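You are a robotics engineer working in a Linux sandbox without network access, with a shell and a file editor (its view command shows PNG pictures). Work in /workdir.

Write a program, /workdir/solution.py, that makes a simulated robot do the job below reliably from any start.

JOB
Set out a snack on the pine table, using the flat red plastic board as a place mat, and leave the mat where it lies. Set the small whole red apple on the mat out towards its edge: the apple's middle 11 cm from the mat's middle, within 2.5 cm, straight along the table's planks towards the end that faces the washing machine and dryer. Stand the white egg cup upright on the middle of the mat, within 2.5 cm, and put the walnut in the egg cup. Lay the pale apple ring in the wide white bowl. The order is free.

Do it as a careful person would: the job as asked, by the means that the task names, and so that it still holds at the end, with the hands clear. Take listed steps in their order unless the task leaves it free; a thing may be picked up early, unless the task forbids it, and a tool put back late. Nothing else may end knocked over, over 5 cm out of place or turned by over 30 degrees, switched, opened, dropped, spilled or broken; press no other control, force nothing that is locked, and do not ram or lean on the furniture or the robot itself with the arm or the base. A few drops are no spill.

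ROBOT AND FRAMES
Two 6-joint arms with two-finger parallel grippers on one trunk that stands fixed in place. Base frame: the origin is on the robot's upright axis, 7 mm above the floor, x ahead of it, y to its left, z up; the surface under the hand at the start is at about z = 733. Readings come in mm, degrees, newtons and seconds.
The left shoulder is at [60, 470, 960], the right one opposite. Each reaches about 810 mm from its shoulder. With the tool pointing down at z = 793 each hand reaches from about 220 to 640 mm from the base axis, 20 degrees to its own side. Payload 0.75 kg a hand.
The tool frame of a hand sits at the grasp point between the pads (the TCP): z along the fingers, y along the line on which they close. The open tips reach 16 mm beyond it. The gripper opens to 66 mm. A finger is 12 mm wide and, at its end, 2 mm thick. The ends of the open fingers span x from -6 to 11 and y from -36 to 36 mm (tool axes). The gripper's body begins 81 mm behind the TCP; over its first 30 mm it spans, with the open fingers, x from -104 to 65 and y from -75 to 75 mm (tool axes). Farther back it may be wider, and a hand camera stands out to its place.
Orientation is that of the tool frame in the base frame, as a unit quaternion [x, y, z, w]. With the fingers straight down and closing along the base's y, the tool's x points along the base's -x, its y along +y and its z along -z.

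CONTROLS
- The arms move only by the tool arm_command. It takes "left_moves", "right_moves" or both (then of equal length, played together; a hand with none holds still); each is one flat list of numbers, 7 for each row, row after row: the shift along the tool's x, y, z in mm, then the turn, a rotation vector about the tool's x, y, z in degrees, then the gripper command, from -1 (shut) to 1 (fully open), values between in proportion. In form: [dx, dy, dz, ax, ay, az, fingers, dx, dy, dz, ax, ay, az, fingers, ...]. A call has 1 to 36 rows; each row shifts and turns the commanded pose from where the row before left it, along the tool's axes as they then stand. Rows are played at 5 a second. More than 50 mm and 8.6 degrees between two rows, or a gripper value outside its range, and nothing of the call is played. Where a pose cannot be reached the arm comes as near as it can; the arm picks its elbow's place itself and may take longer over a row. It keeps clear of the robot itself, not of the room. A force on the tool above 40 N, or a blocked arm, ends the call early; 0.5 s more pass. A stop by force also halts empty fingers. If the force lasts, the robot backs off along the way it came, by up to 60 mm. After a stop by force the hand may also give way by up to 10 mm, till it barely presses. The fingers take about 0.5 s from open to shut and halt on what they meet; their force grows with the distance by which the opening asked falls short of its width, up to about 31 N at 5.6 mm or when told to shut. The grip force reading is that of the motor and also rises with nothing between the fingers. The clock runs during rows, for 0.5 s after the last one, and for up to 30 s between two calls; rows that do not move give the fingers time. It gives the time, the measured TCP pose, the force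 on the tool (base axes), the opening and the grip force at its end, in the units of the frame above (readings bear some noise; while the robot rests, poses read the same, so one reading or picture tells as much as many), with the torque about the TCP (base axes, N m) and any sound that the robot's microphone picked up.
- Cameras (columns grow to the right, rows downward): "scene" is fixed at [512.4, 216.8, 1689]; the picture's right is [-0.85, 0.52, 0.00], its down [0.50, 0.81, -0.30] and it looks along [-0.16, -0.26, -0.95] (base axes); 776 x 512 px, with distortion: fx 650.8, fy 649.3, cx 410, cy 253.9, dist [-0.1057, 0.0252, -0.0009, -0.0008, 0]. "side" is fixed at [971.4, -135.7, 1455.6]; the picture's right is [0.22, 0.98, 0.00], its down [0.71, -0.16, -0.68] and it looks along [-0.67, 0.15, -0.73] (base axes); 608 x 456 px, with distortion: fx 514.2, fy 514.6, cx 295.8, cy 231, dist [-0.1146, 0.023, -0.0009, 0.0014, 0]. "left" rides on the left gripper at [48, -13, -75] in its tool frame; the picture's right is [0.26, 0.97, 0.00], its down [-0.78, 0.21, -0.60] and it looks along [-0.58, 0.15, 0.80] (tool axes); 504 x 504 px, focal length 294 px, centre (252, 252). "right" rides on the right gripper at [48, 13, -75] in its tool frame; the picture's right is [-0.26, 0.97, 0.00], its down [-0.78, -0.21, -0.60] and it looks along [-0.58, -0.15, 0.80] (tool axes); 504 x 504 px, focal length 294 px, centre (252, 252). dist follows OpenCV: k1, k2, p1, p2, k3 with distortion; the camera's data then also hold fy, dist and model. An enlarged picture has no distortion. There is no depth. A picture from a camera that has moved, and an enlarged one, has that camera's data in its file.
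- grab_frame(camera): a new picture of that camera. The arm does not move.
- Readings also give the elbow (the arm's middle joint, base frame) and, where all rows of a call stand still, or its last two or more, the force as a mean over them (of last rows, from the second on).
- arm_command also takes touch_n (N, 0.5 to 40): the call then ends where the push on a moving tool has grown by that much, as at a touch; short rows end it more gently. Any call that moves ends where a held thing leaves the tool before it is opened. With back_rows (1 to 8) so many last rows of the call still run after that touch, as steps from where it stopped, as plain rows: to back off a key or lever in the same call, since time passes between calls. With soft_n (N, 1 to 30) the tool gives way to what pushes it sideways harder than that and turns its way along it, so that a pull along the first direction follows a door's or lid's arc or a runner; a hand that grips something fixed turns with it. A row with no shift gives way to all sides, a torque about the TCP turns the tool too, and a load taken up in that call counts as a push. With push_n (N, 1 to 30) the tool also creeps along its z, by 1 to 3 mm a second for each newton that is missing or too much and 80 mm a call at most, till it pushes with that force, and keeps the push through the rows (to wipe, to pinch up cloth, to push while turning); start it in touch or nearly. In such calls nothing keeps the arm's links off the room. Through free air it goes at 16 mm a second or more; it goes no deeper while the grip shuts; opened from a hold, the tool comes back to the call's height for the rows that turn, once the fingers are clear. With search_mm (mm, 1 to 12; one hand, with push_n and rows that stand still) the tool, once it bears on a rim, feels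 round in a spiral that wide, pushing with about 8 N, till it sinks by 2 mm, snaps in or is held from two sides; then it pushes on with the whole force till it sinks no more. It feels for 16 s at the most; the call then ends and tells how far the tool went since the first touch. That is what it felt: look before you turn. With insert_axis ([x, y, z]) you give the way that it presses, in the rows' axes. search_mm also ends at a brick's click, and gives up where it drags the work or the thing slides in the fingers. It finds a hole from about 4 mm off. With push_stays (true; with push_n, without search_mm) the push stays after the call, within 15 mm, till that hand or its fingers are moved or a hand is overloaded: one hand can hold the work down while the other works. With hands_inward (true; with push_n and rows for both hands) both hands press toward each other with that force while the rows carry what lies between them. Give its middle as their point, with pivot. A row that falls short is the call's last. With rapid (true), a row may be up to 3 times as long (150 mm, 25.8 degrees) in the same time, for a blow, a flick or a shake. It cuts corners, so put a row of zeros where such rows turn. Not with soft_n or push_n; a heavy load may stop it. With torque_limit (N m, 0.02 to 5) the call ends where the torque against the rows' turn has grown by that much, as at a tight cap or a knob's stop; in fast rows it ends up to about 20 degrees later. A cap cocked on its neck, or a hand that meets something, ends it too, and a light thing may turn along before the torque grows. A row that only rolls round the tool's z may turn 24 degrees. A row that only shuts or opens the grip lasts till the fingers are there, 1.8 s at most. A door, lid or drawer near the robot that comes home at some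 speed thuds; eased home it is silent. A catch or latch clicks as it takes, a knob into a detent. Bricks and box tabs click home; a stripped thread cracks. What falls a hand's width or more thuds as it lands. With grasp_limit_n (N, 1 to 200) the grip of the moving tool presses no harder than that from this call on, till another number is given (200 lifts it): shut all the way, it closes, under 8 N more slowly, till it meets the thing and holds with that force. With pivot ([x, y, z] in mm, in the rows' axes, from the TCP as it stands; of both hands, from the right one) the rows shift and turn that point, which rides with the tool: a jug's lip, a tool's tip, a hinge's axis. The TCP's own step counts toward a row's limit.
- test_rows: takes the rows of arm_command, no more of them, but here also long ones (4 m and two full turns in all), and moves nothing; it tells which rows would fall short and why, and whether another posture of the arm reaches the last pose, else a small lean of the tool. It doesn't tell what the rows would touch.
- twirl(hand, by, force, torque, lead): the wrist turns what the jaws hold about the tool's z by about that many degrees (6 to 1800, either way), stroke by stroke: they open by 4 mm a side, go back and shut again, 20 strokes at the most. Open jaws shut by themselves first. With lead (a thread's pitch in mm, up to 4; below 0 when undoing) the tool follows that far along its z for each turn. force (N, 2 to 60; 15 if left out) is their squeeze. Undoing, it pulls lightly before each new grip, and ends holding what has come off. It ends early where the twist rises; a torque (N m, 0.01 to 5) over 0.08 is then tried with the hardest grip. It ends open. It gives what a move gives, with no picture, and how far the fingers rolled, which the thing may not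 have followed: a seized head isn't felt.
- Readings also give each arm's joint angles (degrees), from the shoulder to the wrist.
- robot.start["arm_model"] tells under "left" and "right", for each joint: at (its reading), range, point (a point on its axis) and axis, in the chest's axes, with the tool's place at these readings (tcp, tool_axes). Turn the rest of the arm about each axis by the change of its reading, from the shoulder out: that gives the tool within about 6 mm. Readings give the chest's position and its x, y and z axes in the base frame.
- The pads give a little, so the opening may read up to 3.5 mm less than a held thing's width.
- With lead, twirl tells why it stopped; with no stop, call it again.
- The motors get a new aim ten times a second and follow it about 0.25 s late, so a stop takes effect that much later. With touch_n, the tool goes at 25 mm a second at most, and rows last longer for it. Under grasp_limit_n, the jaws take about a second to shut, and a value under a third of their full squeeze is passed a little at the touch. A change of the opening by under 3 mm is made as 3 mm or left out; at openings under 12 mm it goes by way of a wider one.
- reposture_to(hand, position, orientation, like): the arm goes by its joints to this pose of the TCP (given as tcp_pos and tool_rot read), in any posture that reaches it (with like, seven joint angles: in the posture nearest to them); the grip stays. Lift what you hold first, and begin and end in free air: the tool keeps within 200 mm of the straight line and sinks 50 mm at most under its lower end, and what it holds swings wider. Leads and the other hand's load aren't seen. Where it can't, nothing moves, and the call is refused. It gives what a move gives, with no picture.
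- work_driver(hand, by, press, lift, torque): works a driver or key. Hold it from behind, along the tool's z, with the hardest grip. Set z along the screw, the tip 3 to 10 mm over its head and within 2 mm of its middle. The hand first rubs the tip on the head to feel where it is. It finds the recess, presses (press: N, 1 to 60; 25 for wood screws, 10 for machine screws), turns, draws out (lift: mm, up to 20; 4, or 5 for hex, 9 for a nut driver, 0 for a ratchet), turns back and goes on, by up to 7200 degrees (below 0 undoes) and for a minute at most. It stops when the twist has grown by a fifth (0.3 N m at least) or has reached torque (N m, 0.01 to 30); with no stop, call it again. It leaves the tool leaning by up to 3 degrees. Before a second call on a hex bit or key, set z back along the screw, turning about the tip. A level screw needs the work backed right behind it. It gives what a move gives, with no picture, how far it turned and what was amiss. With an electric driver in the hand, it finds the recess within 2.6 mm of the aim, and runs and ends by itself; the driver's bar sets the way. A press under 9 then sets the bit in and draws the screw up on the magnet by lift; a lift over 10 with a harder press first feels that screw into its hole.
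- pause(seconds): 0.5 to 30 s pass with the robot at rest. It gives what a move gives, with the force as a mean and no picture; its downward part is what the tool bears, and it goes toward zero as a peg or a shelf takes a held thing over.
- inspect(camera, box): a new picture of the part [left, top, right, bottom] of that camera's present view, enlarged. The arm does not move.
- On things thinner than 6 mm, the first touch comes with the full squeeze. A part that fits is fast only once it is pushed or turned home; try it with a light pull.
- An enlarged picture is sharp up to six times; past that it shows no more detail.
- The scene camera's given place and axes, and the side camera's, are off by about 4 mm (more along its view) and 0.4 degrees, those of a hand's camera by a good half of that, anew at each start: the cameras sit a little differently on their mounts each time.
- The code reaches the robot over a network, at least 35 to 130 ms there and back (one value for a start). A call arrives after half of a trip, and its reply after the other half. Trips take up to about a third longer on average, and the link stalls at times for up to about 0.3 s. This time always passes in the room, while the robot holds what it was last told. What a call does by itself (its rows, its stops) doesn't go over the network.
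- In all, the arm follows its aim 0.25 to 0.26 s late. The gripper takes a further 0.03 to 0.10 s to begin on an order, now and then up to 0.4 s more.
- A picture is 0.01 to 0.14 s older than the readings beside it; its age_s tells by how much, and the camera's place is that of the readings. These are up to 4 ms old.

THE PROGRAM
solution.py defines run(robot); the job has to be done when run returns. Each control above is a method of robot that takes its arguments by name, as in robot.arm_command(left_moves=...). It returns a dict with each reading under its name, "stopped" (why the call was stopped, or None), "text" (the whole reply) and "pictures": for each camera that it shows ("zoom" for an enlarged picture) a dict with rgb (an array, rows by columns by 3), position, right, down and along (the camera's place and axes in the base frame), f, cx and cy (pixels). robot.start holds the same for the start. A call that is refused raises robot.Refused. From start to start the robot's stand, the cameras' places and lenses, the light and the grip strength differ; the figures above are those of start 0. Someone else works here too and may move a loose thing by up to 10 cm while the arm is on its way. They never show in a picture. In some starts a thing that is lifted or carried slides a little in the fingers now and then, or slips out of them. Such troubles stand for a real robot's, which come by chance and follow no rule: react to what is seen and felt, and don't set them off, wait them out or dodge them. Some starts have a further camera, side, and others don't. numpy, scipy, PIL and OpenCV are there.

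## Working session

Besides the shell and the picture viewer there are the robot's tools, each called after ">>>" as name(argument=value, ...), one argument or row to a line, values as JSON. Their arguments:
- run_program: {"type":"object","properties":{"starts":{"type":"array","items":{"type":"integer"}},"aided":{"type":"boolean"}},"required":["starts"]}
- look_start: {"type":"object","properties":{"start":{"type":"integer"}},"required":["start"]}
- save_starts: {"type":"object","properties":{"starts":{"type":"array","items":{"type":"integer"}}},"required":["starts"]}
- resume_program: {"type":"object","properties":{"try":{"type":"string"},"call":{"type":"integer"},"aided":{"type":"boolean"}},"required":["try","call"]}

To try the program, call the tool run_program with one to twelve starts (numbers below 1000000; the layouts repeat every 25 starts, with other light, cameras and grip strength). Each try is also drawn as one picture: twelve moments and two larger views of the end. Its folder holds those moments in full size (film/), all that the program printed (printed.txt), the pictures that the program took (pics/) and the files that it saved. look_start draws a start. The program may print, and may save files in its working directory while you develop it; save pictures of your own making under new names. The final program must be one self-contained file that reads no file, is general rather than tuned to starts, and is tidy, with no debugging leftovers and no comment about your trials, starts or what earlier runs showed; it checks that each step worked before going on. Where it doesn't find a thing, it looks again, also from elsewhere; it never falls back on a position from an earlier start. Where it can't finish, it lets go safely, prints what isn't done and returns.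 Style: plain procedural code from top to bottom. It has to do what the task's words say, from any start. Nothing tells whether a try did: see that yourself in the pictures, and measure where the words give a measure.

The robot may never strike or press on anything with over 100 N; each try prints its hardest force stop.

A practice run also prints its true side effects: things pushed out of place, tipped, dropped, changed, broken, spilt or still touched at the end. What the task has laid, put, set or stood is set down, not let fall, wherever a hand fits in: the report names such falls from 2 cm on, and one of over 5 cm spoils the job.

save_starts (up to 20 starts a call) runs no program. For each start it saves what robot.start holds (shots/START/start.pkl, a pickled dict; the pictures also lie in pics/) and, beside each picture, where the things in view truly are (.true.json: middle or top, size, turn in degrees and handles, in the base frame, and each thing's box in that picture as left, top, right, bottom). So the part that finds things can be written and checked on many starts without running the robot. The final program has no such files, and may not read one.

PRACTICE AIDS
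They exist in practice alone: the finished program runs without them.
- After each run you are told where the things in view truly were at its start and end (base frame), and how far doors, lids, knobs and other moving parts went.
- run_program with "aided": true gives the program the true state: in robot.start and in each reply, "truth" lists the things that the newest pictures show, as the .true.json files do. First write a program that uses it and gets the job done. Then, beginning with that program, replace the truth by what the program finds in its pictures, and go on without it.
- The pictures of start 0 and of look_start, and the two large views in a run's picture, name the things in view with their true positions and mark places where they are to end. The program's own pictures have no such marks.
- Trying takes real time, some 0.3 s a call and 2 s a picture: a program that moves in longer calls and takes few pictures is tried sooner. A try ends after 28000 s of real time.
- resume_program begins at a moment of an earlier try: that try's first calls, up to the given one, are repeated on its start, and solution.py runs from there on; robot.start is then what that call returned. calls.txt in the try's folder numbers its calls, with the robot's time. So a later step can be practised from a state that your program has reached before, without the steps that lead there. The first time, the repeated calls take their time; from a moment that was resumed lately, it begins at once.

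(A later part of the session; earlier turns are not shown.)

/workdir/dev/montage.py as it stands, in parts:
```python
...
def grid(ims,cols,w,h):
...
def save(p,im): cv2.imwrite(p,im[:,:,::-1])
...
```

View /workdir/dev/m_scene.png

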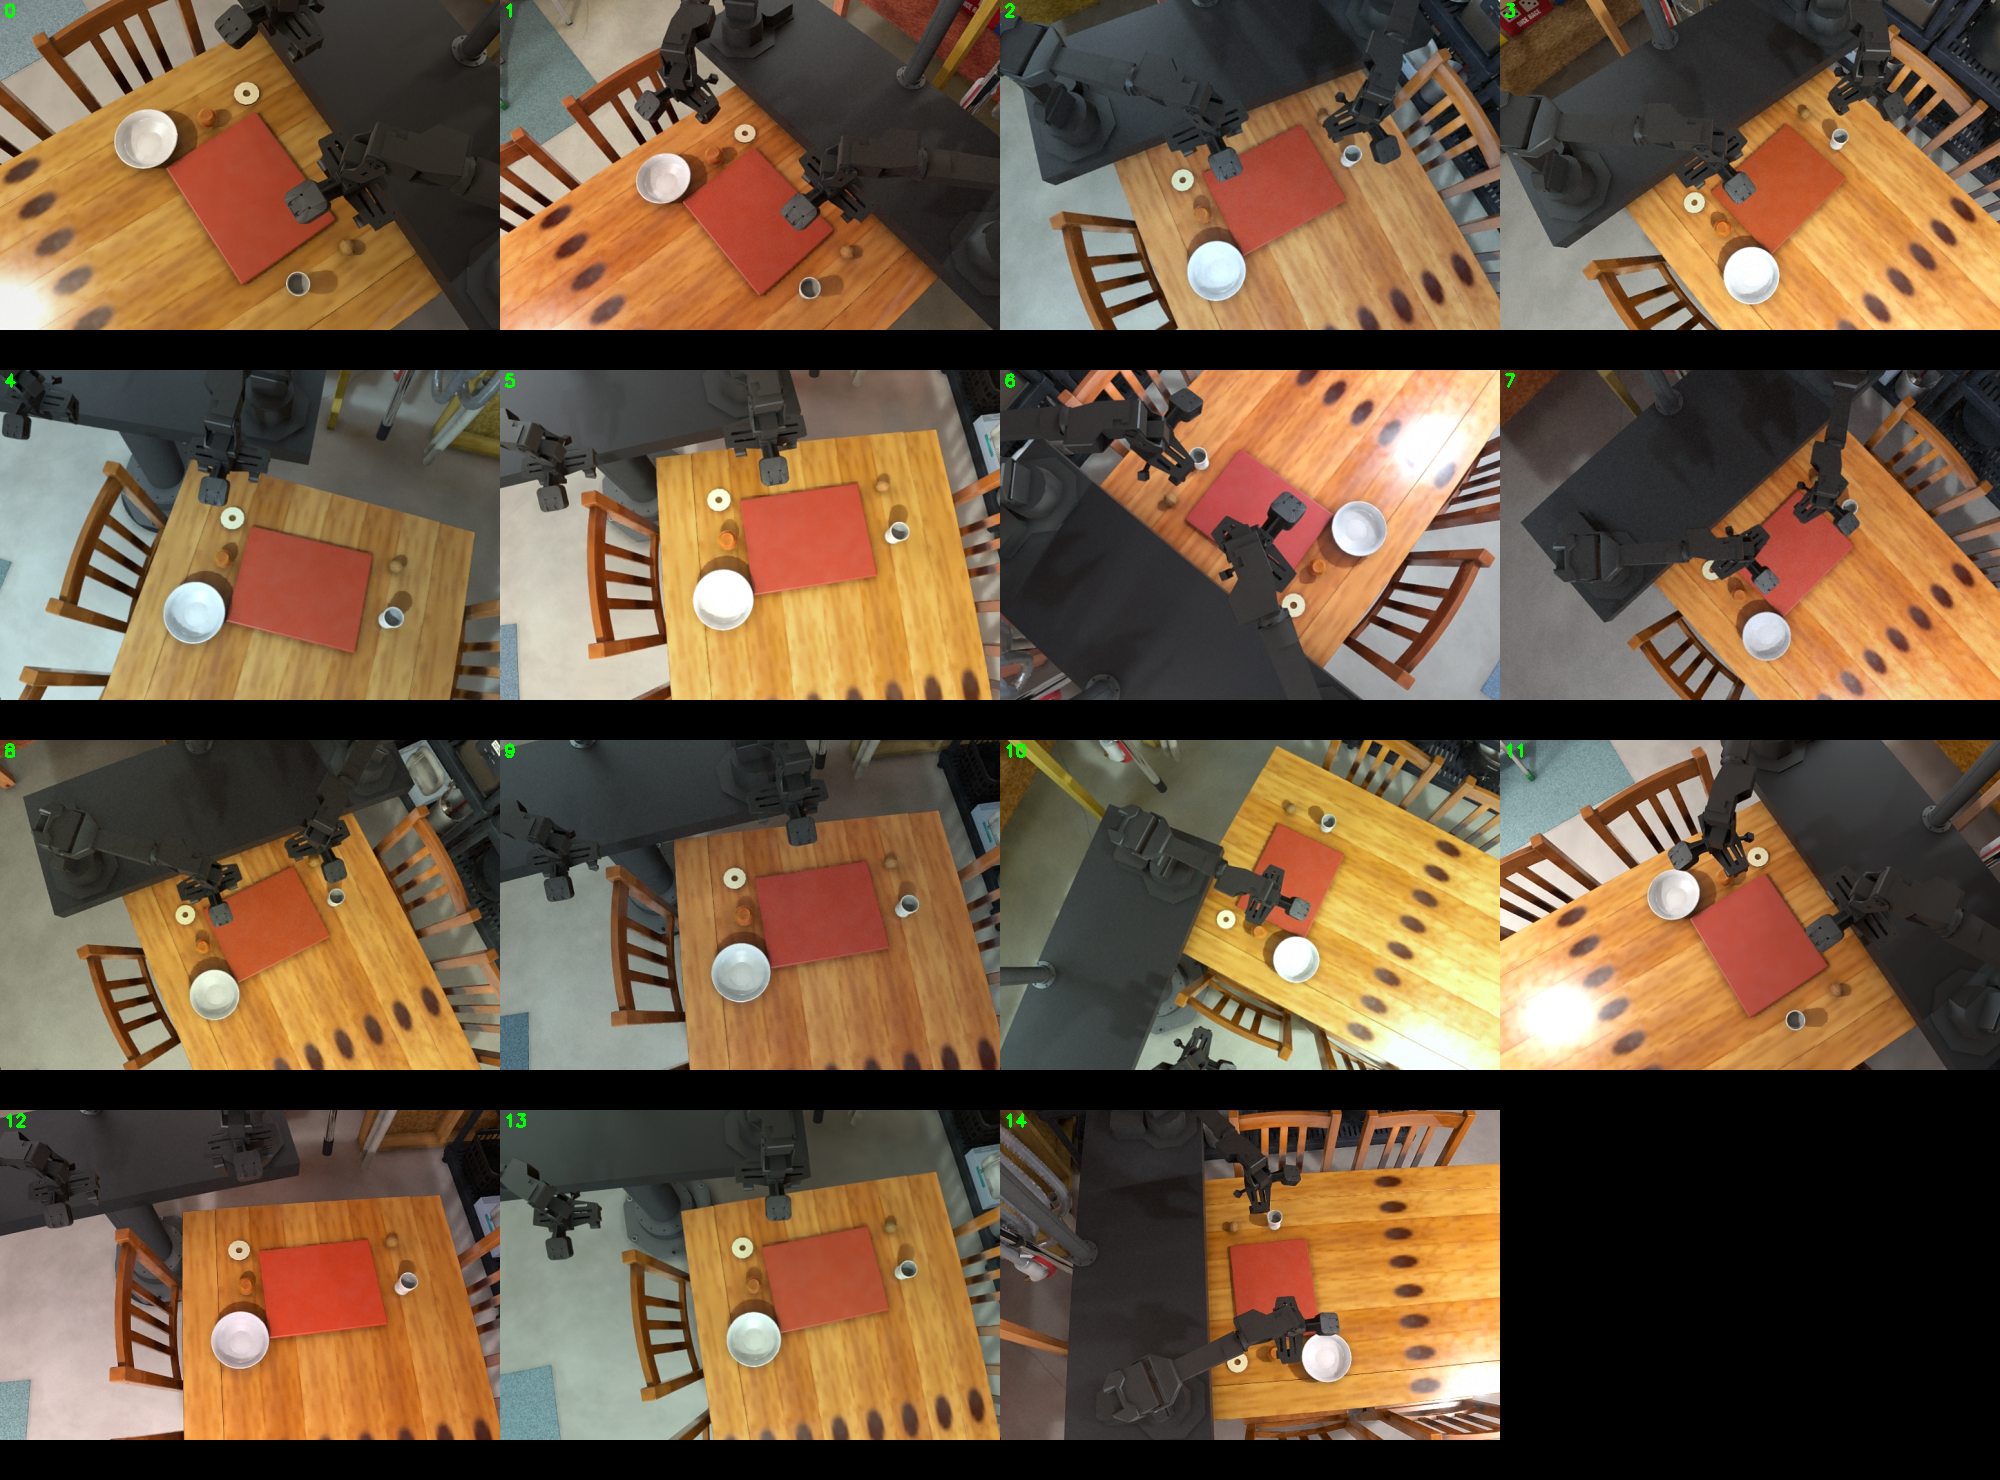

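View /workdir/dev/m_left.png

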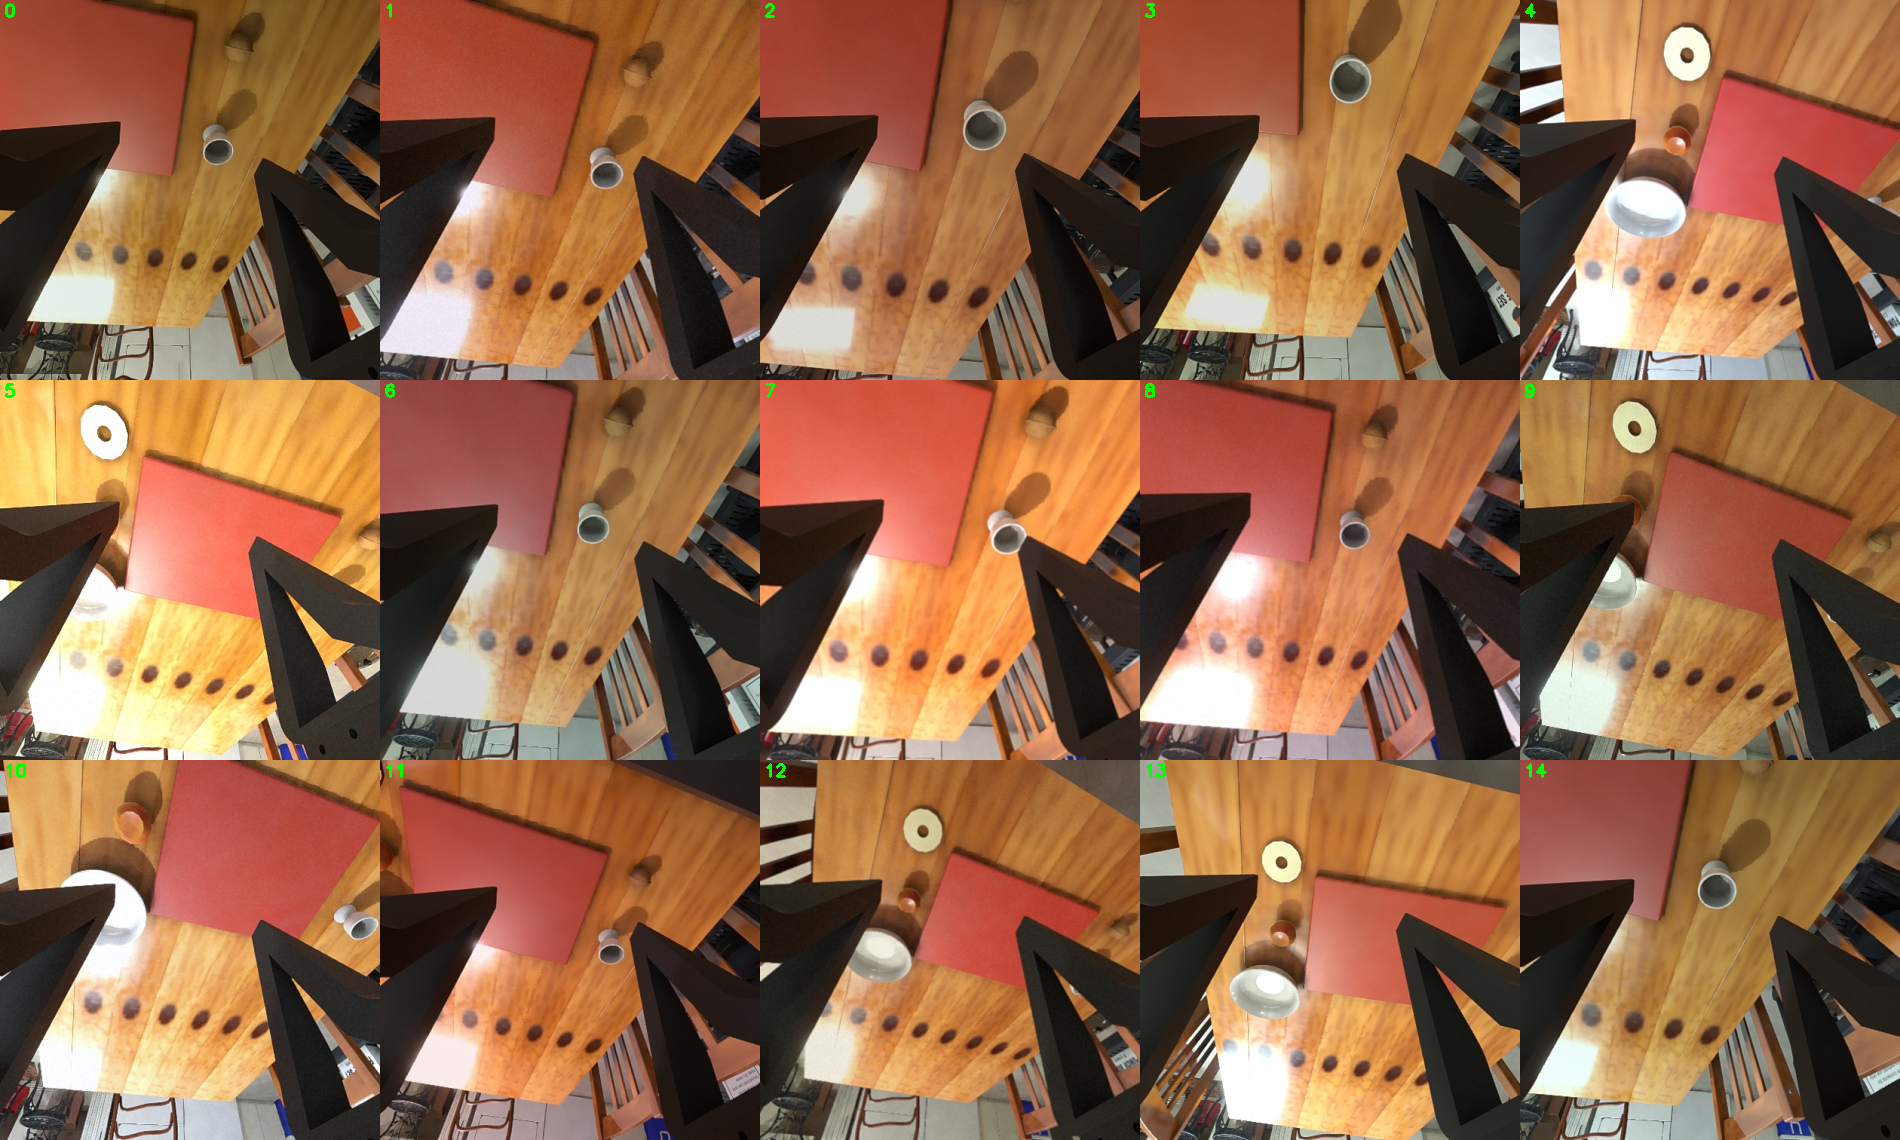

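```bash
cd /workdir; cat > solution.py <<'E'
import numpy as np, pickle
from scipy.spatial.transform import Rotation as Rot
def run(robot):
    s=robot.start
    print(s.get('truth'))
    T={o['name']:o for o in (s['truth']['things'] if isinstance(s['truth'],dict) and 'things' in s['truth'] else s['truth']) if 'centre' in o}
    import cv2
    p=s['pictures']['scene']
    R=np.array([p['right'],p['down'],p['along']])
    K=np.array([[p['f'],0,p['cx']],[0,p['fy'],p['cy']],[0,0,1]])
    for n in ('apple','walnut','egg cup','apple ring'):
        X=R@(np.array(T[n]['centre'])-p['position'])
        uv=cv2.projectPoints(X[None],np.zeros(3),np.zeros(3),K,np.array(p['dist']))[0].ravel()
        r=robot.inspect(camera='scene',box=[int(uv[0]-50),int(uv[1]-50),int(uv[0]+50),int(uv[1]+50)])
        z=r['pictures']['zoom']
        print(n,uv,{k:(v if k!='rgb' else v.shape) for k,v in z.items()}, r.get('time_s'))
    print(r['text']); print(r.keys())
    def cmd(rows,**k):
        r=robot.arm_command(left_moves=[float(x) for row in rows for x in row],**k)
        print(len(rows),rows[0],'->',r['time_s'],r['left_tcp_pos'],r['left_tool_rot'],r['left_contact_force'],r['left_gripper_width'],r['left_finger_force'],r['stopped'],list(r['pictures']))
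        return r
    r=cmd([[0,0,0,0,0,0,1]]); print(r['text'])
    cmd([[0,0,0,0,0,0,1]])
    cmd([[0,0,20,0,0,0,1]]*4)
    cmd([[0,0,0,0,0,0,1]])
    cmd([[0,0,0,0,0,0,1]])
    cmd([[-20,0,0,0,0,0,1]]*4)
    cmd([[0,0,0,0,0,0,1]])
    for k in range(6): cmd([[2,0,0,0,0,0,1]])
    for k in range(6): cmd([[0,2,0,0,0,0,1]])
    for k in range(8): cmd([[0,0,-2,0,0,0,1]])
    for k in range(8): cmd([[0,0,2,0,0,0,1]])
    cmd([[0,0,0,0,0,0,0]])
    robot.grab_frame(camera='left')
    cmd([[0,0,0,0,0,0,-1]])
    r=robot.grab_frame(camera='left'); print(r['text'],r.keys())
    r=robot.test_rows(left_moves=[-300,0,0,0,0,0,1,-200,0,0,0,0,0,1]); print(r)
    r=robot.test_rows(left_moves=[-30,0,0,0,0,0,1]); print(r)
E
```

```text
(no output)
```

>>> run_program(
  starts=[0],
  aided=true,
)

```text
start 0: the program ran to its end; ended at 31 s after 45 calls; force stops 0; side effects: none; picture: runs/002_start0/film.png
truly, at the start (base frame, mm): apple middle [410.0, -207.0, 755.0], turned -87.0 degrees; plastic board middle [418.0, 4.0, 739.0], turned -87.0 degrees; egg cup middle [436.0, 235.0, 764.0], turned -87.0 degrees; walnut middle [296.0, 227.0, 749.0], turned -87.0 degrees; egg cup top [436.0, 235.0, 764.0], turned -87.0 degrees; apple ring middle [290.0, -224.0, 736.0], turned -87.0 degrees; white bowl top [561.0, -229.0, 740.0], turned -87.0 degrees; bowl middle [561.0, -229.0, 756.0], turned -87.0 degrees
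truly, at the end (base frame, mm): apple middle [410.0, -207.0, 755.0], turned -87.0 degrees; plastic board middle [418.0, 4.0, 739.0], turned -87.0 degrees; egg cup middle [436.0, 235.0, 764.0], turned -87.0 degrees; walnut middle [296.0, 227.0, 749.0], turned -87.0 degrees; egg cup top [436.0, 235.0, 764.0], turned -87.0 degrees; apple ring middle [290.0, -224.0, 736.0], turned -87.0 degrees; white bowl top [561.0, -229.0, 740.0], turned -87.0 degrees; bowl middle [561.0, -229.0, 756.0], turned -87.0 degrees
 'pictures'])
{'stopped': None, 'text': 'left hand would fall short: row 1, 2 (row 1: the arm is stretched; short by 138.0 mm and 0.0 degrees; no clear posture reaches the last pose from here)', 'left hand would fall short': 'row 1, 2 (row 1: the arm is stretched; short by 138.0 mm and 0.0 degrees; no clear posture reaches the last pose from here)', 'truth': [{'name': 'apple', 'centre': [410.0, -207.0, 755.0], 'size': [48.0, 48.0, 44.0], 'yaw': -87.0, 'tilt': 0, 'foot_top_z': [733.0, 777.0]}, {'name': 'plastic board', 'centre': [418.0, 4.0, 739.0], 'size': [330.0, 260.0, 12.0], 'yaw': -87.0, 'tilt': 0, 'foot_top_z': [733.0, 745.0]}, {'name': 'egg cup', 'centre': [436.0, 235.0, 764.0], 'size': [50.0, 50.0, 62.0], 'yaw': -87.0, 'tilt': 0, 'foot_top_z': [733.0, 795.0]}, {'name': 'walnut', 'centre': [296.0, 227.0, 749.0], 'size': [39.0, 35.0, 33.0], 'yaw': -87.0, 'tilt': 0, 'foot_top_z': [733.0, 766.0]}, {'name': 'egg cup', 'top': [436.0, 235.0, 764.0], 'size': [26.0, 26.0], 'yaw': -87.0}, {'name': 'apple ring', 'centre': [290.0, -224.0, 736.0], 'size': [64.0, 61.0, 6.0], 'yaw': -87.0, 'tilt': 0, 'foot_top_z': [733.0, 739.0]}, {'name': 'white bowl', 'top': [561.0, -229.0, 740.0], 'size': [66.0, 66.0], 'yaw': -87.0}, {'name': 'bowl', 'centre': [561.0, -229.0, 756.0], 'size':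 [150.0, 146.0, 47.0], 'yaw': -87.0, 'tilt': 0, 'foot_top_z': [733.0, 779.0]}], 'pictures': {}}
{'stopped': None, 'text': 'every row is in reach', 'every row is in reach': '', 'truth': [{'name': 'apple', 'centre': [410.0, -207.0, 755.0], 'size': [48.0, 48.0, 44.0], 'yaw': -87.0, 'tilt': 0, 'foot_top_z': [733.0, 777.0]}, {'name': 'plastic board', 'centre': [418.0, 4.0, 739.0], 'size': [330.0, 260.0, 12.0], 'yaw': -87.0, 'tilt': 0, 'foot_top_z': [733.0, 745.0]}, {'name': 'egg cup', 'centre': [436.0, 235.0, 764.0], 'size': [50.0, 50.0, 62.0], 'yaw': -87.0, 'tilt': 0, 'foot_top_z': [733.0, 795.0]}, {'name': 'walnut', 'centre': [296.0, 227.0, 749.0], 'size': [39.0, 35.0, 33.0], 'yaw': -87.0, 'tilt': 0, 'foot_top_z': [733.0, 766.0]}, {'name': 'egg cup', 'top': [436.0, 235.0, 764.0], 'size': [26.0, 26.0], 'yaw': -87.0}, {'name': 'apple ring', 'centre': [290.0, -224.0, 736.0], 'size': [64.0, 61.0, 6.0], 'yaw': -87.0, 'tilt': 0, 'foot_top_z': [733.0, 739.0]}, {'name': 'white bowl', 'top': [561.0, -229.0, 740.0], 'size': [66.0, 66.0], 'yaw': -87.0}, {'name': 'bowl', 'centre': [561.0, -229.0, 756.0], 'size': [150.0, 146.0, 47.0], 'yaw': -87.0, 'tilt': 0, 'foot_top_z': [733.0, 779.0]}], 'pictures': {}}
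```

```bash
cd /workdir; ls runs/002_start0 runs/002_start0/pics; cut -c1-260 runs/002_start0/printed.txt | sed -n '2,6p;21,110p' | grep -v '^right_\|^chest' | head -90; head -5 runs/002_start0/calls.txt | cut -c1-200
```

```text
runs/002_start0:
calls.txt
film
film.png
pics
printed.txt
solution.py

runs/002_start0/pics:
000_left.json
000_left.png
000_right.json
000_right.png
000_scene.json
000_scene.png
000_side.json
000_side.png
001_zoom.json
001_zoom.png
002_zoom.json
002_zoom.png
003_zoom.json
003_zoom.png
004_zoom.json
004_zoom.png
046_left.json
046_left.png
048_left.json
048_left.png
apple [324.40050819 181.32223337] {'position': array([ 512.4,  216.8, 1689. ]), 'right': array([-0.8529,  0.5221,  0.    ]), 'down': array([ 0.4977,  0.8132, -0.3017]), 'along': array([-0.1575, -0.2573, -0.9534]), 'f': 3301.4, 'cx': 826.8, 'cy': 629.5, 'age_s'
walnut [541.96364989 381.59911619] {'position': array([ 512.4,  216.8, 1689. ]), 'right': array([-0.8529,  0.5221,  0.    ]), 'down': array([ 0.4977,  0.8132, -0.3017]), 'along': array([-0.1575, -0.2573, -0.9534]), 'f': 3237.7, 'cx': -272.6, 'cy': -385.8, 'age
egg cup [464.05305502 438.8027051 ] {'position': array([ 512.4,  216.8, 1689. ]), 'right': array([-0.8529,  0.5221,  0.    ]), 'down': array([ 0.4977,  0.8132, -0.3017]), 'along': array([-0.1575, -0.2573, -0.9534]), 'f': 3217.9, 'cx': 115.9, 'cy': -668.0, 'age
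apple ring [385.14707486 142.63626698] {'position': array([ 512.4,  216.8, 1689. ]), 'right': array([-0.8529,  0.5221,  0.    ]), 'down': array([ 0.4977,  0.8132, -0.3017]), 'along': array([-0.1575, -0.2573, -0.9534]), 'f': 3295.5, 'cx': 515.4, 'cy': 827.2, 'a
5.06 times; it has an f, cx and cy of its own
left joints allow a turn about the tool's z of: [220.0, -120.0]
1 [0, 0, 0, 0, 0, 0, 1] -> 1.9 [316.0, 160.0, 1036.3] [0.001, 1.0, 0.004, -0.004] [-1.6, 1.2, -2.3] 66.0 0.1 None []
4 [0, 0, 20, 0, 0, 0, 1] -> 3.2 [315.6, 160.0, 965.6] [0.001, 1.0, -0.002, 0.001] [-0.6, -1.0, 5.9] 66.0 0.0 None []
1 [0, 0, 0, 0, 0, 0, 1] -> 4.0 [315.7, 160.1, 964.5] [0.001, 1.0, -0.002, 0.001] [0.5, -0.8, 6.5] 66.0 0.1 None []
1 [0, 0, 0, 0, 0, 0, 1] -> 4.8 [315.7, 160.1, 964.5] [0.001, 1.0, -0.002, 0.001] [-0.3, -1.9, 7.6] 66.0 0.1 None []
4 [-20, 0, 0, 0, 0, 0, 1] -> 6.3 [394.4, 161.8, 960.2] [0.001, 1.0, 0.001, -0.002] [-12.4, 10.0, -2.6] 66.0 0.0 None []
1 [0, 0, 0, 0, 0, 0, 1] -> 7.1 [394.8, 161.7, 960.2] [0.001, 1.0, 0.001, -0.002] [-13.3, 11.0, -4.3] 66.0 0.0 None []
1 [2, 0, 0, 0, 0, 0, 1] -> 7.8 [394.8, 161.7, 960.2] [0.001, 1.0, 0.001, -0.002] [-8.4, 7.0, -1.3] 66.0 0.0 None []
1 [2, 0, 0, 0, 0, 0, 1] -> 8.8 [394.7, 161.7, 960.2] [0.001, 1.0, 0.001, -0.002] [4.4, -2.7, 5.1] 66.0 0.0 None []
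1 [2, 0, 0, 0, 0, 0, 1] -> 9.5 [392.2, 161.6, 957.4] [0.001, 1.0, 0.004, -0.005] [6.4, -5.1, 4.9] 66.0 0.2 None []
1 [2, 0, 0, 0, 0, 0, 1] -> 10.3 [390.1, 161.5, 955.0] [0.002, 1.0, 0.004, -0.006] [8.6, -6.3, 3.5] 66.0 0.0 None []
1 [2, 0, 0, 0, 0, 0, 1] -> 11.0 [387.3, 161.6, 951.5] [0.002, 1.0, 0.007, -0.009] [10.9, -8.0, 3.7] 66.0 0.1 None []
1 [2, 0, 0, 0, 0, 0, 1] -> 11.8 [386.5, 162.0, 950.8] [0.002, 1.0, 0.008, -0.011] [11.5, -9.3, 2.5] 66.0 0.0 None []
1 [0, 2, 0, 0, 0, 0, 1] -> 12.6 [385.0, 163.1, 948.3] [0.002, 1.0, 0.01, -0.012] [13.2, -11.3, 0.4] 66.0 0.0 None []
1 [0, 2, 0, 0, 0, 0, 1] -> 13.3 [383.5, 164.4, 945.3] [0.002, 1.0, 0.012, -0.014] [13.3, -14.5, 1.0] 66.0 0.0 None []
1 [0, 2, 0, 0, 0, 0, 1] -> 14.1 [383.3, 166.0, 945.0] [0.001, 1.0, 0.013, -0.015] [14.5, -14.3, 0.0] 66.0 0.1 None []
1 [0, 2, 0, 0, 0, 0, 1] -> 14.8 [382.5, 167.7, 944.9] [0.001, 1.0, 0.013, -0.015] [13.3, -14.1, 0.3] 66.0 0.1 None []
1 [0, 2, 0, 0, 0, 0, 1] -> 15.6 [382.6, 169.4, 945.1] [0.001, 1.0, 0.012, -0.015] [15.1, -13.5, -0.1] 66.0 0.0 None []
1 [0, 2, 0, 0, 0, 0, 1] -> 16.3 [383.1, 171.0, 945.3] [0.001, 1.0, 0.012, -0.015] [14.7, -12.9, -0.1] 66.0 0.0 None []
1 [0, 0, -2, 0, 0, 0, 1] -> 17.1 [383.4, 171.4, 945.5] [0.001, 1.0, 0.012, -0.015] [7.2, -7.3, -4.8] 66.0 0.1 None []
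1 [0, 0, -2, 0, 0, 0, 1] -> 17.8 [382.9, 172.1, 945.6] [0.001, 1.0, 0.014, -0.016] [3.8, -4.1, -7.0] 66.0 0.1 None []
1 [0, 0, -2, 0, 0, 0, 1] -> 18.7 [382.5, 173.2, 947.1] [0.001, 1.0, 0.015, -0.017] [0.7, -1.3, -9.5] 66.0 0.1 None []
1 [0, 0, -2, 0, 0, 0, 1] -> 19.4 [382.4, 173.4, 948.9] [0.001, 1.0, 0.014, -0.017] [0.8, -1.7, -8.8] 66.0 0.1 None []
1 [0, 0, -2, 0, 0, 0, 1] -> 20.2 [382.4, 173.2, 950.9] [0.001, 1.0, 0.014, -0.017] [1.4, -1.2, -8.5] 66.0 0.2 None []
1 [0, 0, -2, 0, 0, 0, 1] -> 20.9 [382.9, 173.1, 953.6] [0.001, 1.0, 0.014, -0.017] [0.6, -1.1, -8.3] 66.0 0.2 None []
1 [0, 0, -2, 0, 0, 0, 1] -> 21.7 [382.6, 173.3, 955.1] [0.001, 1.0, 0.015, -0.017] [1.9, -2.1, -8.8] 66.0 0.2 None []
1 [0, 0, -2, 0, 0, 0, 1] -> 22.6 [382.4, 173.4, 957.0] [0.001, 1.0, 0.015, -0.017] [1.3, -1.0, -8.7] 66.0 0.1 None []
1 [0, 0, 2, 0, 0, 0, 1] -> 23.4 [383.1, 173.0, 958.3] [0.001, 1.0, 0.014, -0.016] [5.8, -5.3, -3.9] 66.0 0.2 None []
1 [0, 0, 2, 0, 0, 0, 1] -> 24.1 [383.6, 172.5, 958.3] [0.001, 1.0, 0.012, -0.015] [8.7, -8.7, 0.2] 66.0 0.1 None []
1 [0, 0, 2, 0, 0, 0, 1] -> 24.9 [384.0, 171.9, 957.7] [0.001, 1.0, 0.01, -0.013] [12.8, -12.5, 2.8] 66.0 0.1 None []
1 [0, 0, 2, 0, 0, 0, 1] -> 25.6 [384.1, 171.9, 955.9] [0.001, 1.0, 0.01, -0.013] [11.4, -12.4, 1.6] 66.0 0.0 None []
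1 [0, 0, 2, 0, 0, 0, 1] -> 26.5 [384.5, 171.3, 955.2] [0.001, 1.0, 0.009, -0.011] [10.2, -8.6, 0.9] 66.0 0.1 None []
1 [0, 0, 2, 0, 0, 0, 1] -> 27.2 [384.5, 171.5, 954.2] [0.001, 1.0, 0.009, -0.011] [11.3, -11.4, 2.2] 66.0 0.1 None []
1 [0, 0, 2, 0, 0, 0, 1] -> 28.0 [384.2, 171.6, 952.8] [0.001, 1.0, 0.009, -0.011] [10.5, -10.4, 1.8] 66.0 0.0 None []
1 [0, 0, 2, 0, 0, 0, 1] -> 28.8 [384.5, 171.4, 952.3] [0.001, 1.0, 0.008, -0.01] [8.5, -8.4, 1.6] 66.0 0.2 None []
1 [0, 0, 0, 0, 0, 0, 0] -> 29.7 [384.5, 171.4, 950.3] [0.001, 1.0, 0.007, -0.01] [9.9, -10.9, 2.3] 33.1 0.0 None []
1 [0, 0, 0, 0, 0, 0, -1] -> 30.7 [384.3, 171.5, 949.8] [0.001, 1.0, 0.007, -0.01] [10.3, -11.7, 2.3] 0.0 24.1 None []
taken dict_keys(['stopped', 'text', 'taken', 'truth', 'pictures'])
{'stopped': None, 'text': 'left hand would fall short: row 1, 2 (row 1: the arm is stretched; short by 138.0 mm and 0.0 degrees; no clear posture reaches the last pose from here)', 'left hand would fall short': 'row 1, 2 (row 1: the arm is stretched; short by 
{'stopped': None, 'text': 'every row is in reach', 'every row is in reach': '', 'truth': [{'name': 'apple', 'centre': [410.0, -207.0, 755.0], 'size': [48.0, 48.0, 44.0], 'yaw': -87.0, 'tilt': 0, 'foot_top_z': [733.0, 777.0]}, {'name': 'plastic board', 'centre'
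1 0.1 s inspect
2 0.2 s inspect
3 0.2 s inspect
4 0.3 s inspect
5 1.1 s arm_command
```

```bash
cd /workdir; sed -n '6,22p' runs/002_start0/printed.txt | cut -c1-200; cat runs/002_start0/pics/001_zoom.json; python3 - <<'E'
import sys; sys.path.insert(0,'dev')
from montage import *
import glob
fs=sorted(glob.glob('runs/002_start0/pics/*zoom.png'))+['runs/002_start0/pics/046_left.png','runs/002_start0/pics/048_left.png']
save('dev/v.png',grid([(f[-12:],cv2.imread(f)[:,:,::-1]) for f in fs],3,504,504))
E
```

```text
5.06 times; it has an f, cx and cy of its own
dict_keys(['stopped', 'text', '5.06 times; it has an f, cx and cy of its own', 'truth', 'pictures'])
1 [0, 0, 0, 0, 0, 0, 1] -> 1.1 [316.0, 160.0, 1036.3] [0.001, 1.0, 0.004, -0.004] [-1.6, 1.2, -1.9] 66.0 0.1 None []
time_s: 1.1
left_tcp_pos: [316.0, 160.0, 1036.3]
left_tool_rot: [0.001, 1.0, 0.004, -0.004]
left_contact_force: [-1.6, 1.2, -1.9]
left_mean force: [-1.14, 1.52, -1.94]
left_ft_torque: [-0.12, -0.24, 0.04]
left_gripper_width: 66.0
left_finger_force: 0.1
left_joint angles: [50.4, 8.8, 0.0, 83.3, 0.1, 88.6, 50.3]
left_elbow: [127.0, 389.2, 1247.0]
right_tcp_pos: [264.8, -119.5, 1069.9]
right_tool_rot: [0.0, 1.0, -0.005, -0.002]
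right_contact_force: [-5.4, -8.9, -8.2]
right_mean force: [-5.48, -9.1, -7.94]
{"position": [512.4, 216.8, 1689.0], "right": [-0.8529, 0.5221, 0.0], "down": [0.4977, 0.8132, -0.3017], "along": [-0.1575, -0.2573, -0.9534], "f": 3301.4, "cx": 826.8, "cy": 629.5, "age_s": 0.013}
```

View /workdir/dev/v.png

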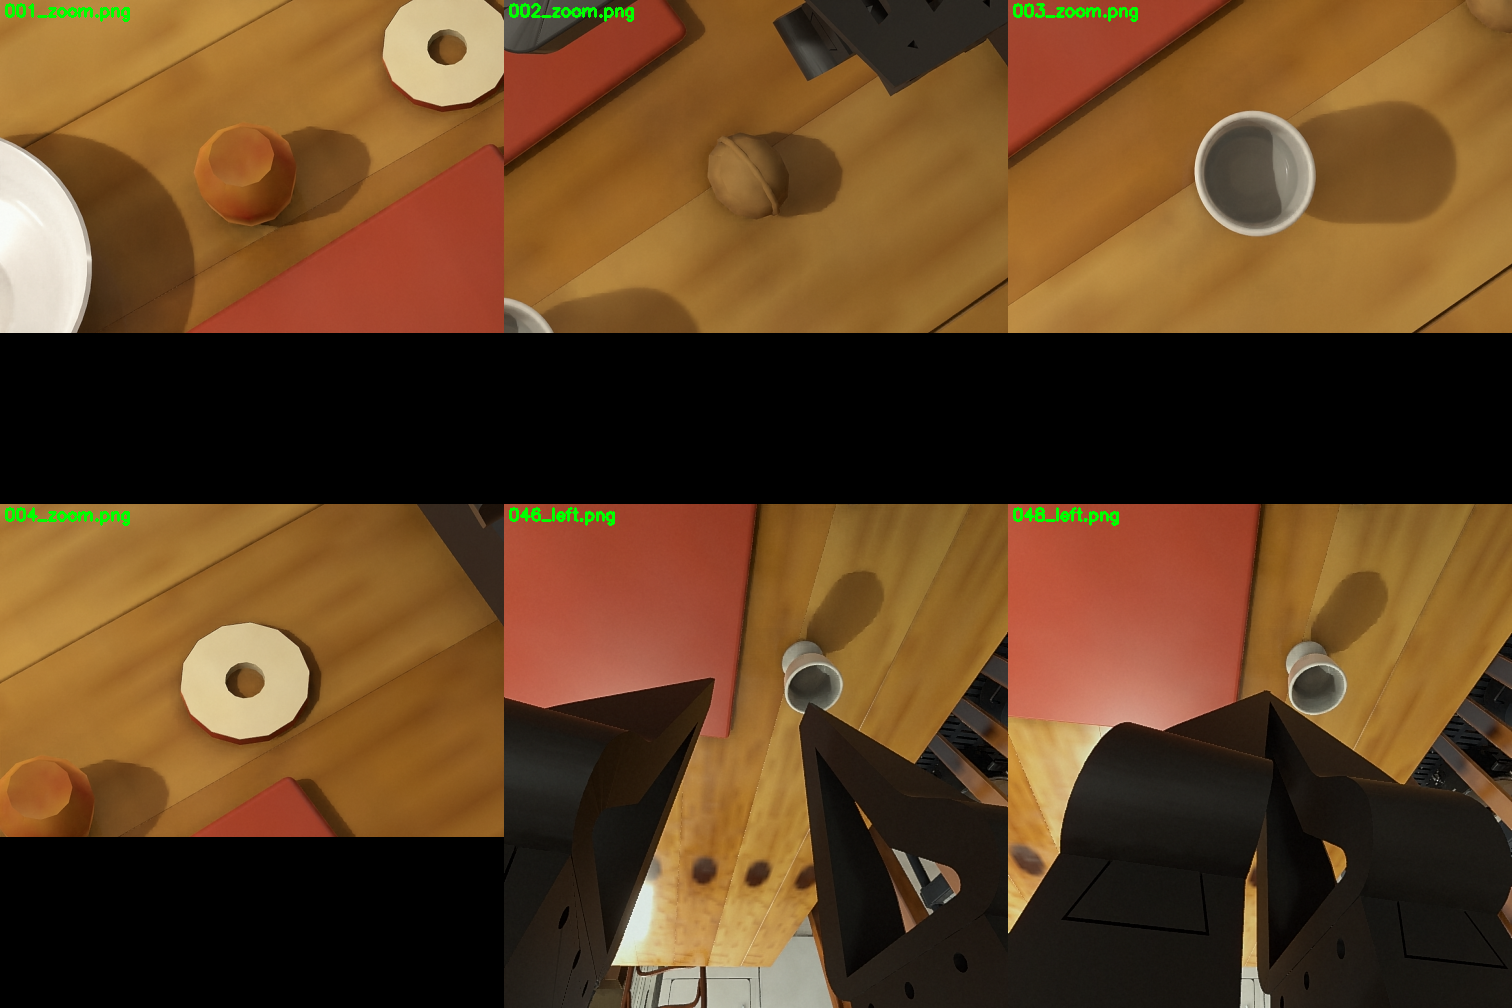

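```bash
cd /workdir; cat > dev/explore_base.py <<'E'
import numpy as np, pickle, cv2
from scipy.spatial.transform import Rotation as Rot
DOWN=np.diag([-1.,1,-1])
def yawR(a,pitch=0): return Rot.from_euler('z',a,degrees=True).as_matrix()@DOWN@Rot.from_euler('y',pitch,degrees=True).as_matrix()
def proj(p,X):
    R=np.array([p['right'],p['down'],p['along']])
    K=np.array([[p['f'],0,p['cx']],[0,p.get('fy',p['f']),p['cy']],[0,0,1]])
    Y=(np.atleast_2d(X)-p['position'])@R.T
    return cv2.projectPoints(Y,np.zeros(3),np.zeros(3),K,np.array(p.get('dist',np.zeros(5)),float))[0].reshape(-1,2)
LOG=[]
def mk(robot,h):
    s=robot.start
    return dict(h=h,p=np.array(s[h+'_tcp_pos']),R=Rot.from_quat(s[h+'_tool_rot']).as_matrix(),g=1.0)
def go(robot,A,p,R=None,g=None,step=25,still=2,**k):
    R=A['R'] if R is None else R; g=A['g'] if g is None else g
    p=np.array(p,float)
    rv=Rot.from_matrix(A['R'].T@R).as_rotvec()
    n=int(max(1,np.ceil(np.linalg.norm(p-A['p'])/step),np.ceil(np.degrees(np.linalg.norm(rv))/6)))
    n=min(n,36-still)
    rows=[];Rc=A['R']
    for i in range(n):
        rows+=list(Rc.T@(p-A['p'])/n)+list(np.degrees(rv/n))+[g]
        Rc=Rc@Rot.from_rotvec(rv/n).as_matrix()
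    rows+=[0,0,0,0,0,0,g]*still
    r=robot.arm_command(**{A['h']+'_moves':[float(x) for x in rows]},**k)
    A.update(p=p,R=R,g=g,r=r)
    LOG.append(dict(kind='move',h=A['h'],p=p,R=R,g=g,r={a:b for a,b in r.items() if a not in('pictures',)}))
    return r
def pic(robot,cam,box=None):
    r=robot.grab_frame(camera=cam) if box is None else robot.inspect(camera=cam,box=[int(b) for b in box])
    p=list(r['pictures'].values())[0]
    LOG.append(dict(kind='pic',cam=cam,zoom=box is not None,pic=p,truth=r.get('truth')))
    return p
def zoom_at(robot,cam,X,half):
    p=robot.start['pictures'][cam]
    u,v=proj(p,np.array(X,float))[0]; H,W=p['rgb'].shape[:2]
    h=half*p['f']/np.linalg.norm(np.array(X)-p['position'])
    return pic(robot,cam,[max(0,u-h),max(0,v-h),min(W,u+h),min(H,v+h)])
def truth(r): return {o['name']:o for o in r['truth'] if 'centre' in o}
def dump(robot): pickle.dump(dict(start=robot.start,log=LOG),open('log.pkl','wb'))
E
cat dev/explore_base.py > solution.py; cat >> solution.py <<'E'
def run(robot):
    T=truth(robot.start); c=np.array(T['plastic board']['centre']); z=c[2]-6
    L=mk(robot,'left'); Rr=mk(robot,'right')
    go(robot,Rr,[250,-600,1080],yawR(-30))
    go(robot,L,[200,700 if c[1]<300 else 200,1080],yawR(50 if c[1]<300 else -50))
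    pic(robot,'scene'); zoom_at(robot,'scene',c,330)
    rng=np.random.default_rng(int(c[0]))
    for i in range(14):
        p=c+[rng.uniform(-160,130),rng.uniform(-230 if c[1]>300 else -60,240),0]; p[2]=z+rng.uniform(105,170)
        yaw=np.degrees(np.arctan2(p[1]-470,p[0]-60))+rng.uniform(-50,50)
        go(robot,L,p,yawR(yaw)); pic(robot,'left')
        if i<2: zoom_at(robot,'side',p+[0,0,40],90)
        for j in range(3):
            go(robot,L,L['p']+rng.normal(size=3)*[8,8,6]); pic(robot,'left')
    dump(robot)
E
```

```text
(no output)
```

>>> run_program(
  starts=[0,4,9,2],
  aided=true,
)

```text
start 0: the program ran to its end; ended at 103 s after 118 calls; force stops 0; side effects: none; picture: runs/003_start0/film.png
truly, at the start (base frame, mm): apple middle [410.0, -207.0, 755.0], turned -87.0 degrees; plastic board middle [418.0, 4.0, 739.0], turned -87.0 degrees; egg cup middle [436.0, 235.0, 764.0], turned -87.0 degrees; walnut middle [296.0, 227.0, 749.0], turned -87.0 degrees; egg cup top [436.0, 235.0, 764.0], turned -87.0 degrees; apple ring middle [290.0, -224.0, 736.0], turned -87.0 degrees; white bowl top [561.0, -229.0, 740.0], turned -87.0 degrees; bowl middle [561.0, -229.0, 756.0], turned -87.0 degrees
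truly, at the end (base frame, mm): apple middle [410.0, -207.0, 755.0], turned -87.0 degrees; plastic board middle [418.0, 4.0, 739.0], turned -87.0 degrees; egg cup middle [436.0, 235.0, 764.0], turned -87.0 degrees; walnut middle [296.0, 227.0, 749.0], turned -87.0 degrees; egg cup top [436.0, 235.0, 764.0], turned -87.0 degrees; apple ring middle [290.0, -224.0, 736.0], turned -87.0 degrees; white bowl top [561.0, -229.0, 740.0], turned -87.0 degrees; bowl middle [561.0, -229.0, 756.0], turned -87.0 degrees

start 4: the program ran to its end; ended at 106 s after 118 calls; force stops 0; side effects: none; picture: runs/003_start4/film.png
truly, at the start (base frame, mm): apple middle [479.0, 435.0, 755.0], turned -92.0 degrees; plastic board middle [507.0, 644.0, 740.0], turned -92.0 degrees; egg cup middle [546.0, 872.0, 765.0], turned -92.0 degrees; walnut middle [406.0, 878.0, 750.0], turned -92.0 degrees; egg cup top [546.0, 872.0, 765.0], turned -92.0 degrees; apple ring middle [358.0, 430.0, 737.0], turned -92.0 degrees; white bowl top [627.0, 399.0, 741.0], turned -92.0 degrees; bowl middle [627.0, 399.0, 757.0], turned -92.0 degrees
truly, at the end (base frame, mm): apple middle [479.0, 435.0, 755.0], turned -92.0 degrees; plastic board middle [507.0, 644.0, 740.0], turned -92.0 degrees; egg cup middle [546.0, 872.0, 765.0], turned -92.0 degrees; walnut middle [406.0, 878.0, 750.0], turned -92.0 degrees; egg cup top [546.0, 872.0, 765.0], turned -92.0 degrees; apple ring middle [358.0, 430.0, 737.0], turned -92.0 degrees; white bowl top [627.0, 399.0, 741.0], turned -92.0 degrees; bowl middle [627.0, 399.0, 757.0], turned -92.0 degrees

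start 9: the program ran to its end; ended at 112 s after 118 calls; force stops 0; side effects: none; picture: runs/003_start9/film.png
truly, at the start (base frame, mm): apple middle [446.0, 343.0, 761.0], turned -95.0 degrees; plastic board middle [484.0, 551.0, 742.0], turned -95.0 degrees; egg cup middle [534.0, 777.0, 767.0], turned -95.0 degrees; walnut middle [395.0, 789.0, 753.0], turned -95.0 degrees; egg cup top [534.0, 777.0, 768.0], turned -95.0 degrees; apple ring middle [326.0, 344.0, 739.0], turned -95.0 degrees; white bowl top [593.0, 300.0, 743.0], turned -95.0 degrees; bowl middle [593.0, 300.0, 760.0], turned -95.0 degrees
truly, at the end (base frame, mm): apple middle [446.0, 343.0, 761.0], turned -95.0 degrees; plastic board middle [484.0, 551.0, 742.0], turned -95.0 degrees; egg cup middle [534.0, 777.0, 767.0], turned -95.0 degrees; walnut middle [395.0, 789.0, 753.0], turned -95.0 degrees; egg cup top [534.0, 777.0, 768.0], turned -95.0 degrees; apple ring middle [326.0, 344.0, 739.0], turned -95.0 degrees; white bowl top [593.0, 300.0, 743.0], turned -95.0 degrees; bowl middle [593.0, 300.0, 760.0], turned -95.0 degrees

start 2: the program ran to its end; ended at 101 s after 118 calls; force stops 7, the hardest at 40 N; side effects: egg cup tipped; picture: runs/003_start2/film.png
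truly, at the start (base frame, mm): apple middle [410.0, -241.0, 760.0], turned -84.0 degrees; plastic board middle [409.0, -30.0, 743.0], turned -84.0 degrees; egg cup middle [416.0, 202.0, 768.0], turned -84.0 degrees; walnut middle [277.0, 188.0, 753.0], turned -84.0 degrees; egg cup top [416.0, 202.0, 768.0], turned -84.0 degrees; apple ring middle [291.0, -262.0, 740.0], turned -84.0 degrees; white bowl top [562.0, -256.0, 744.0], turned -84.0 degrees; bowl middle [562.0, -256.0, 760.0], turned -84.0 degrees
truly, at the end (base frame, mm): apple middle [410.0, -241.0, 760.0], turned -84.0 degrees; plastic board middle [405.0, -26.0, 743.0], turned -83.0 degrees; egg cup middle [379.0, 248.0, 760.0], turned -137.0 degrees; walnut middle [277.0, 188.0, 753.0], turned -84.0 degrees; egg cup top [379.0, 248.0, 760.0], turned -137.0 degrees; apple ring middle [291.0, -262.0, 740.0], turned -84.0 degrees; white bowl top [562.0, -256.0, 744.0], turned -84.0 degrees
truly, parts that move: fryer dial turns from 0 (shut) to 180 (open) degrees: 90 at the start, 90 to 90 on the way, 90 at the end
```

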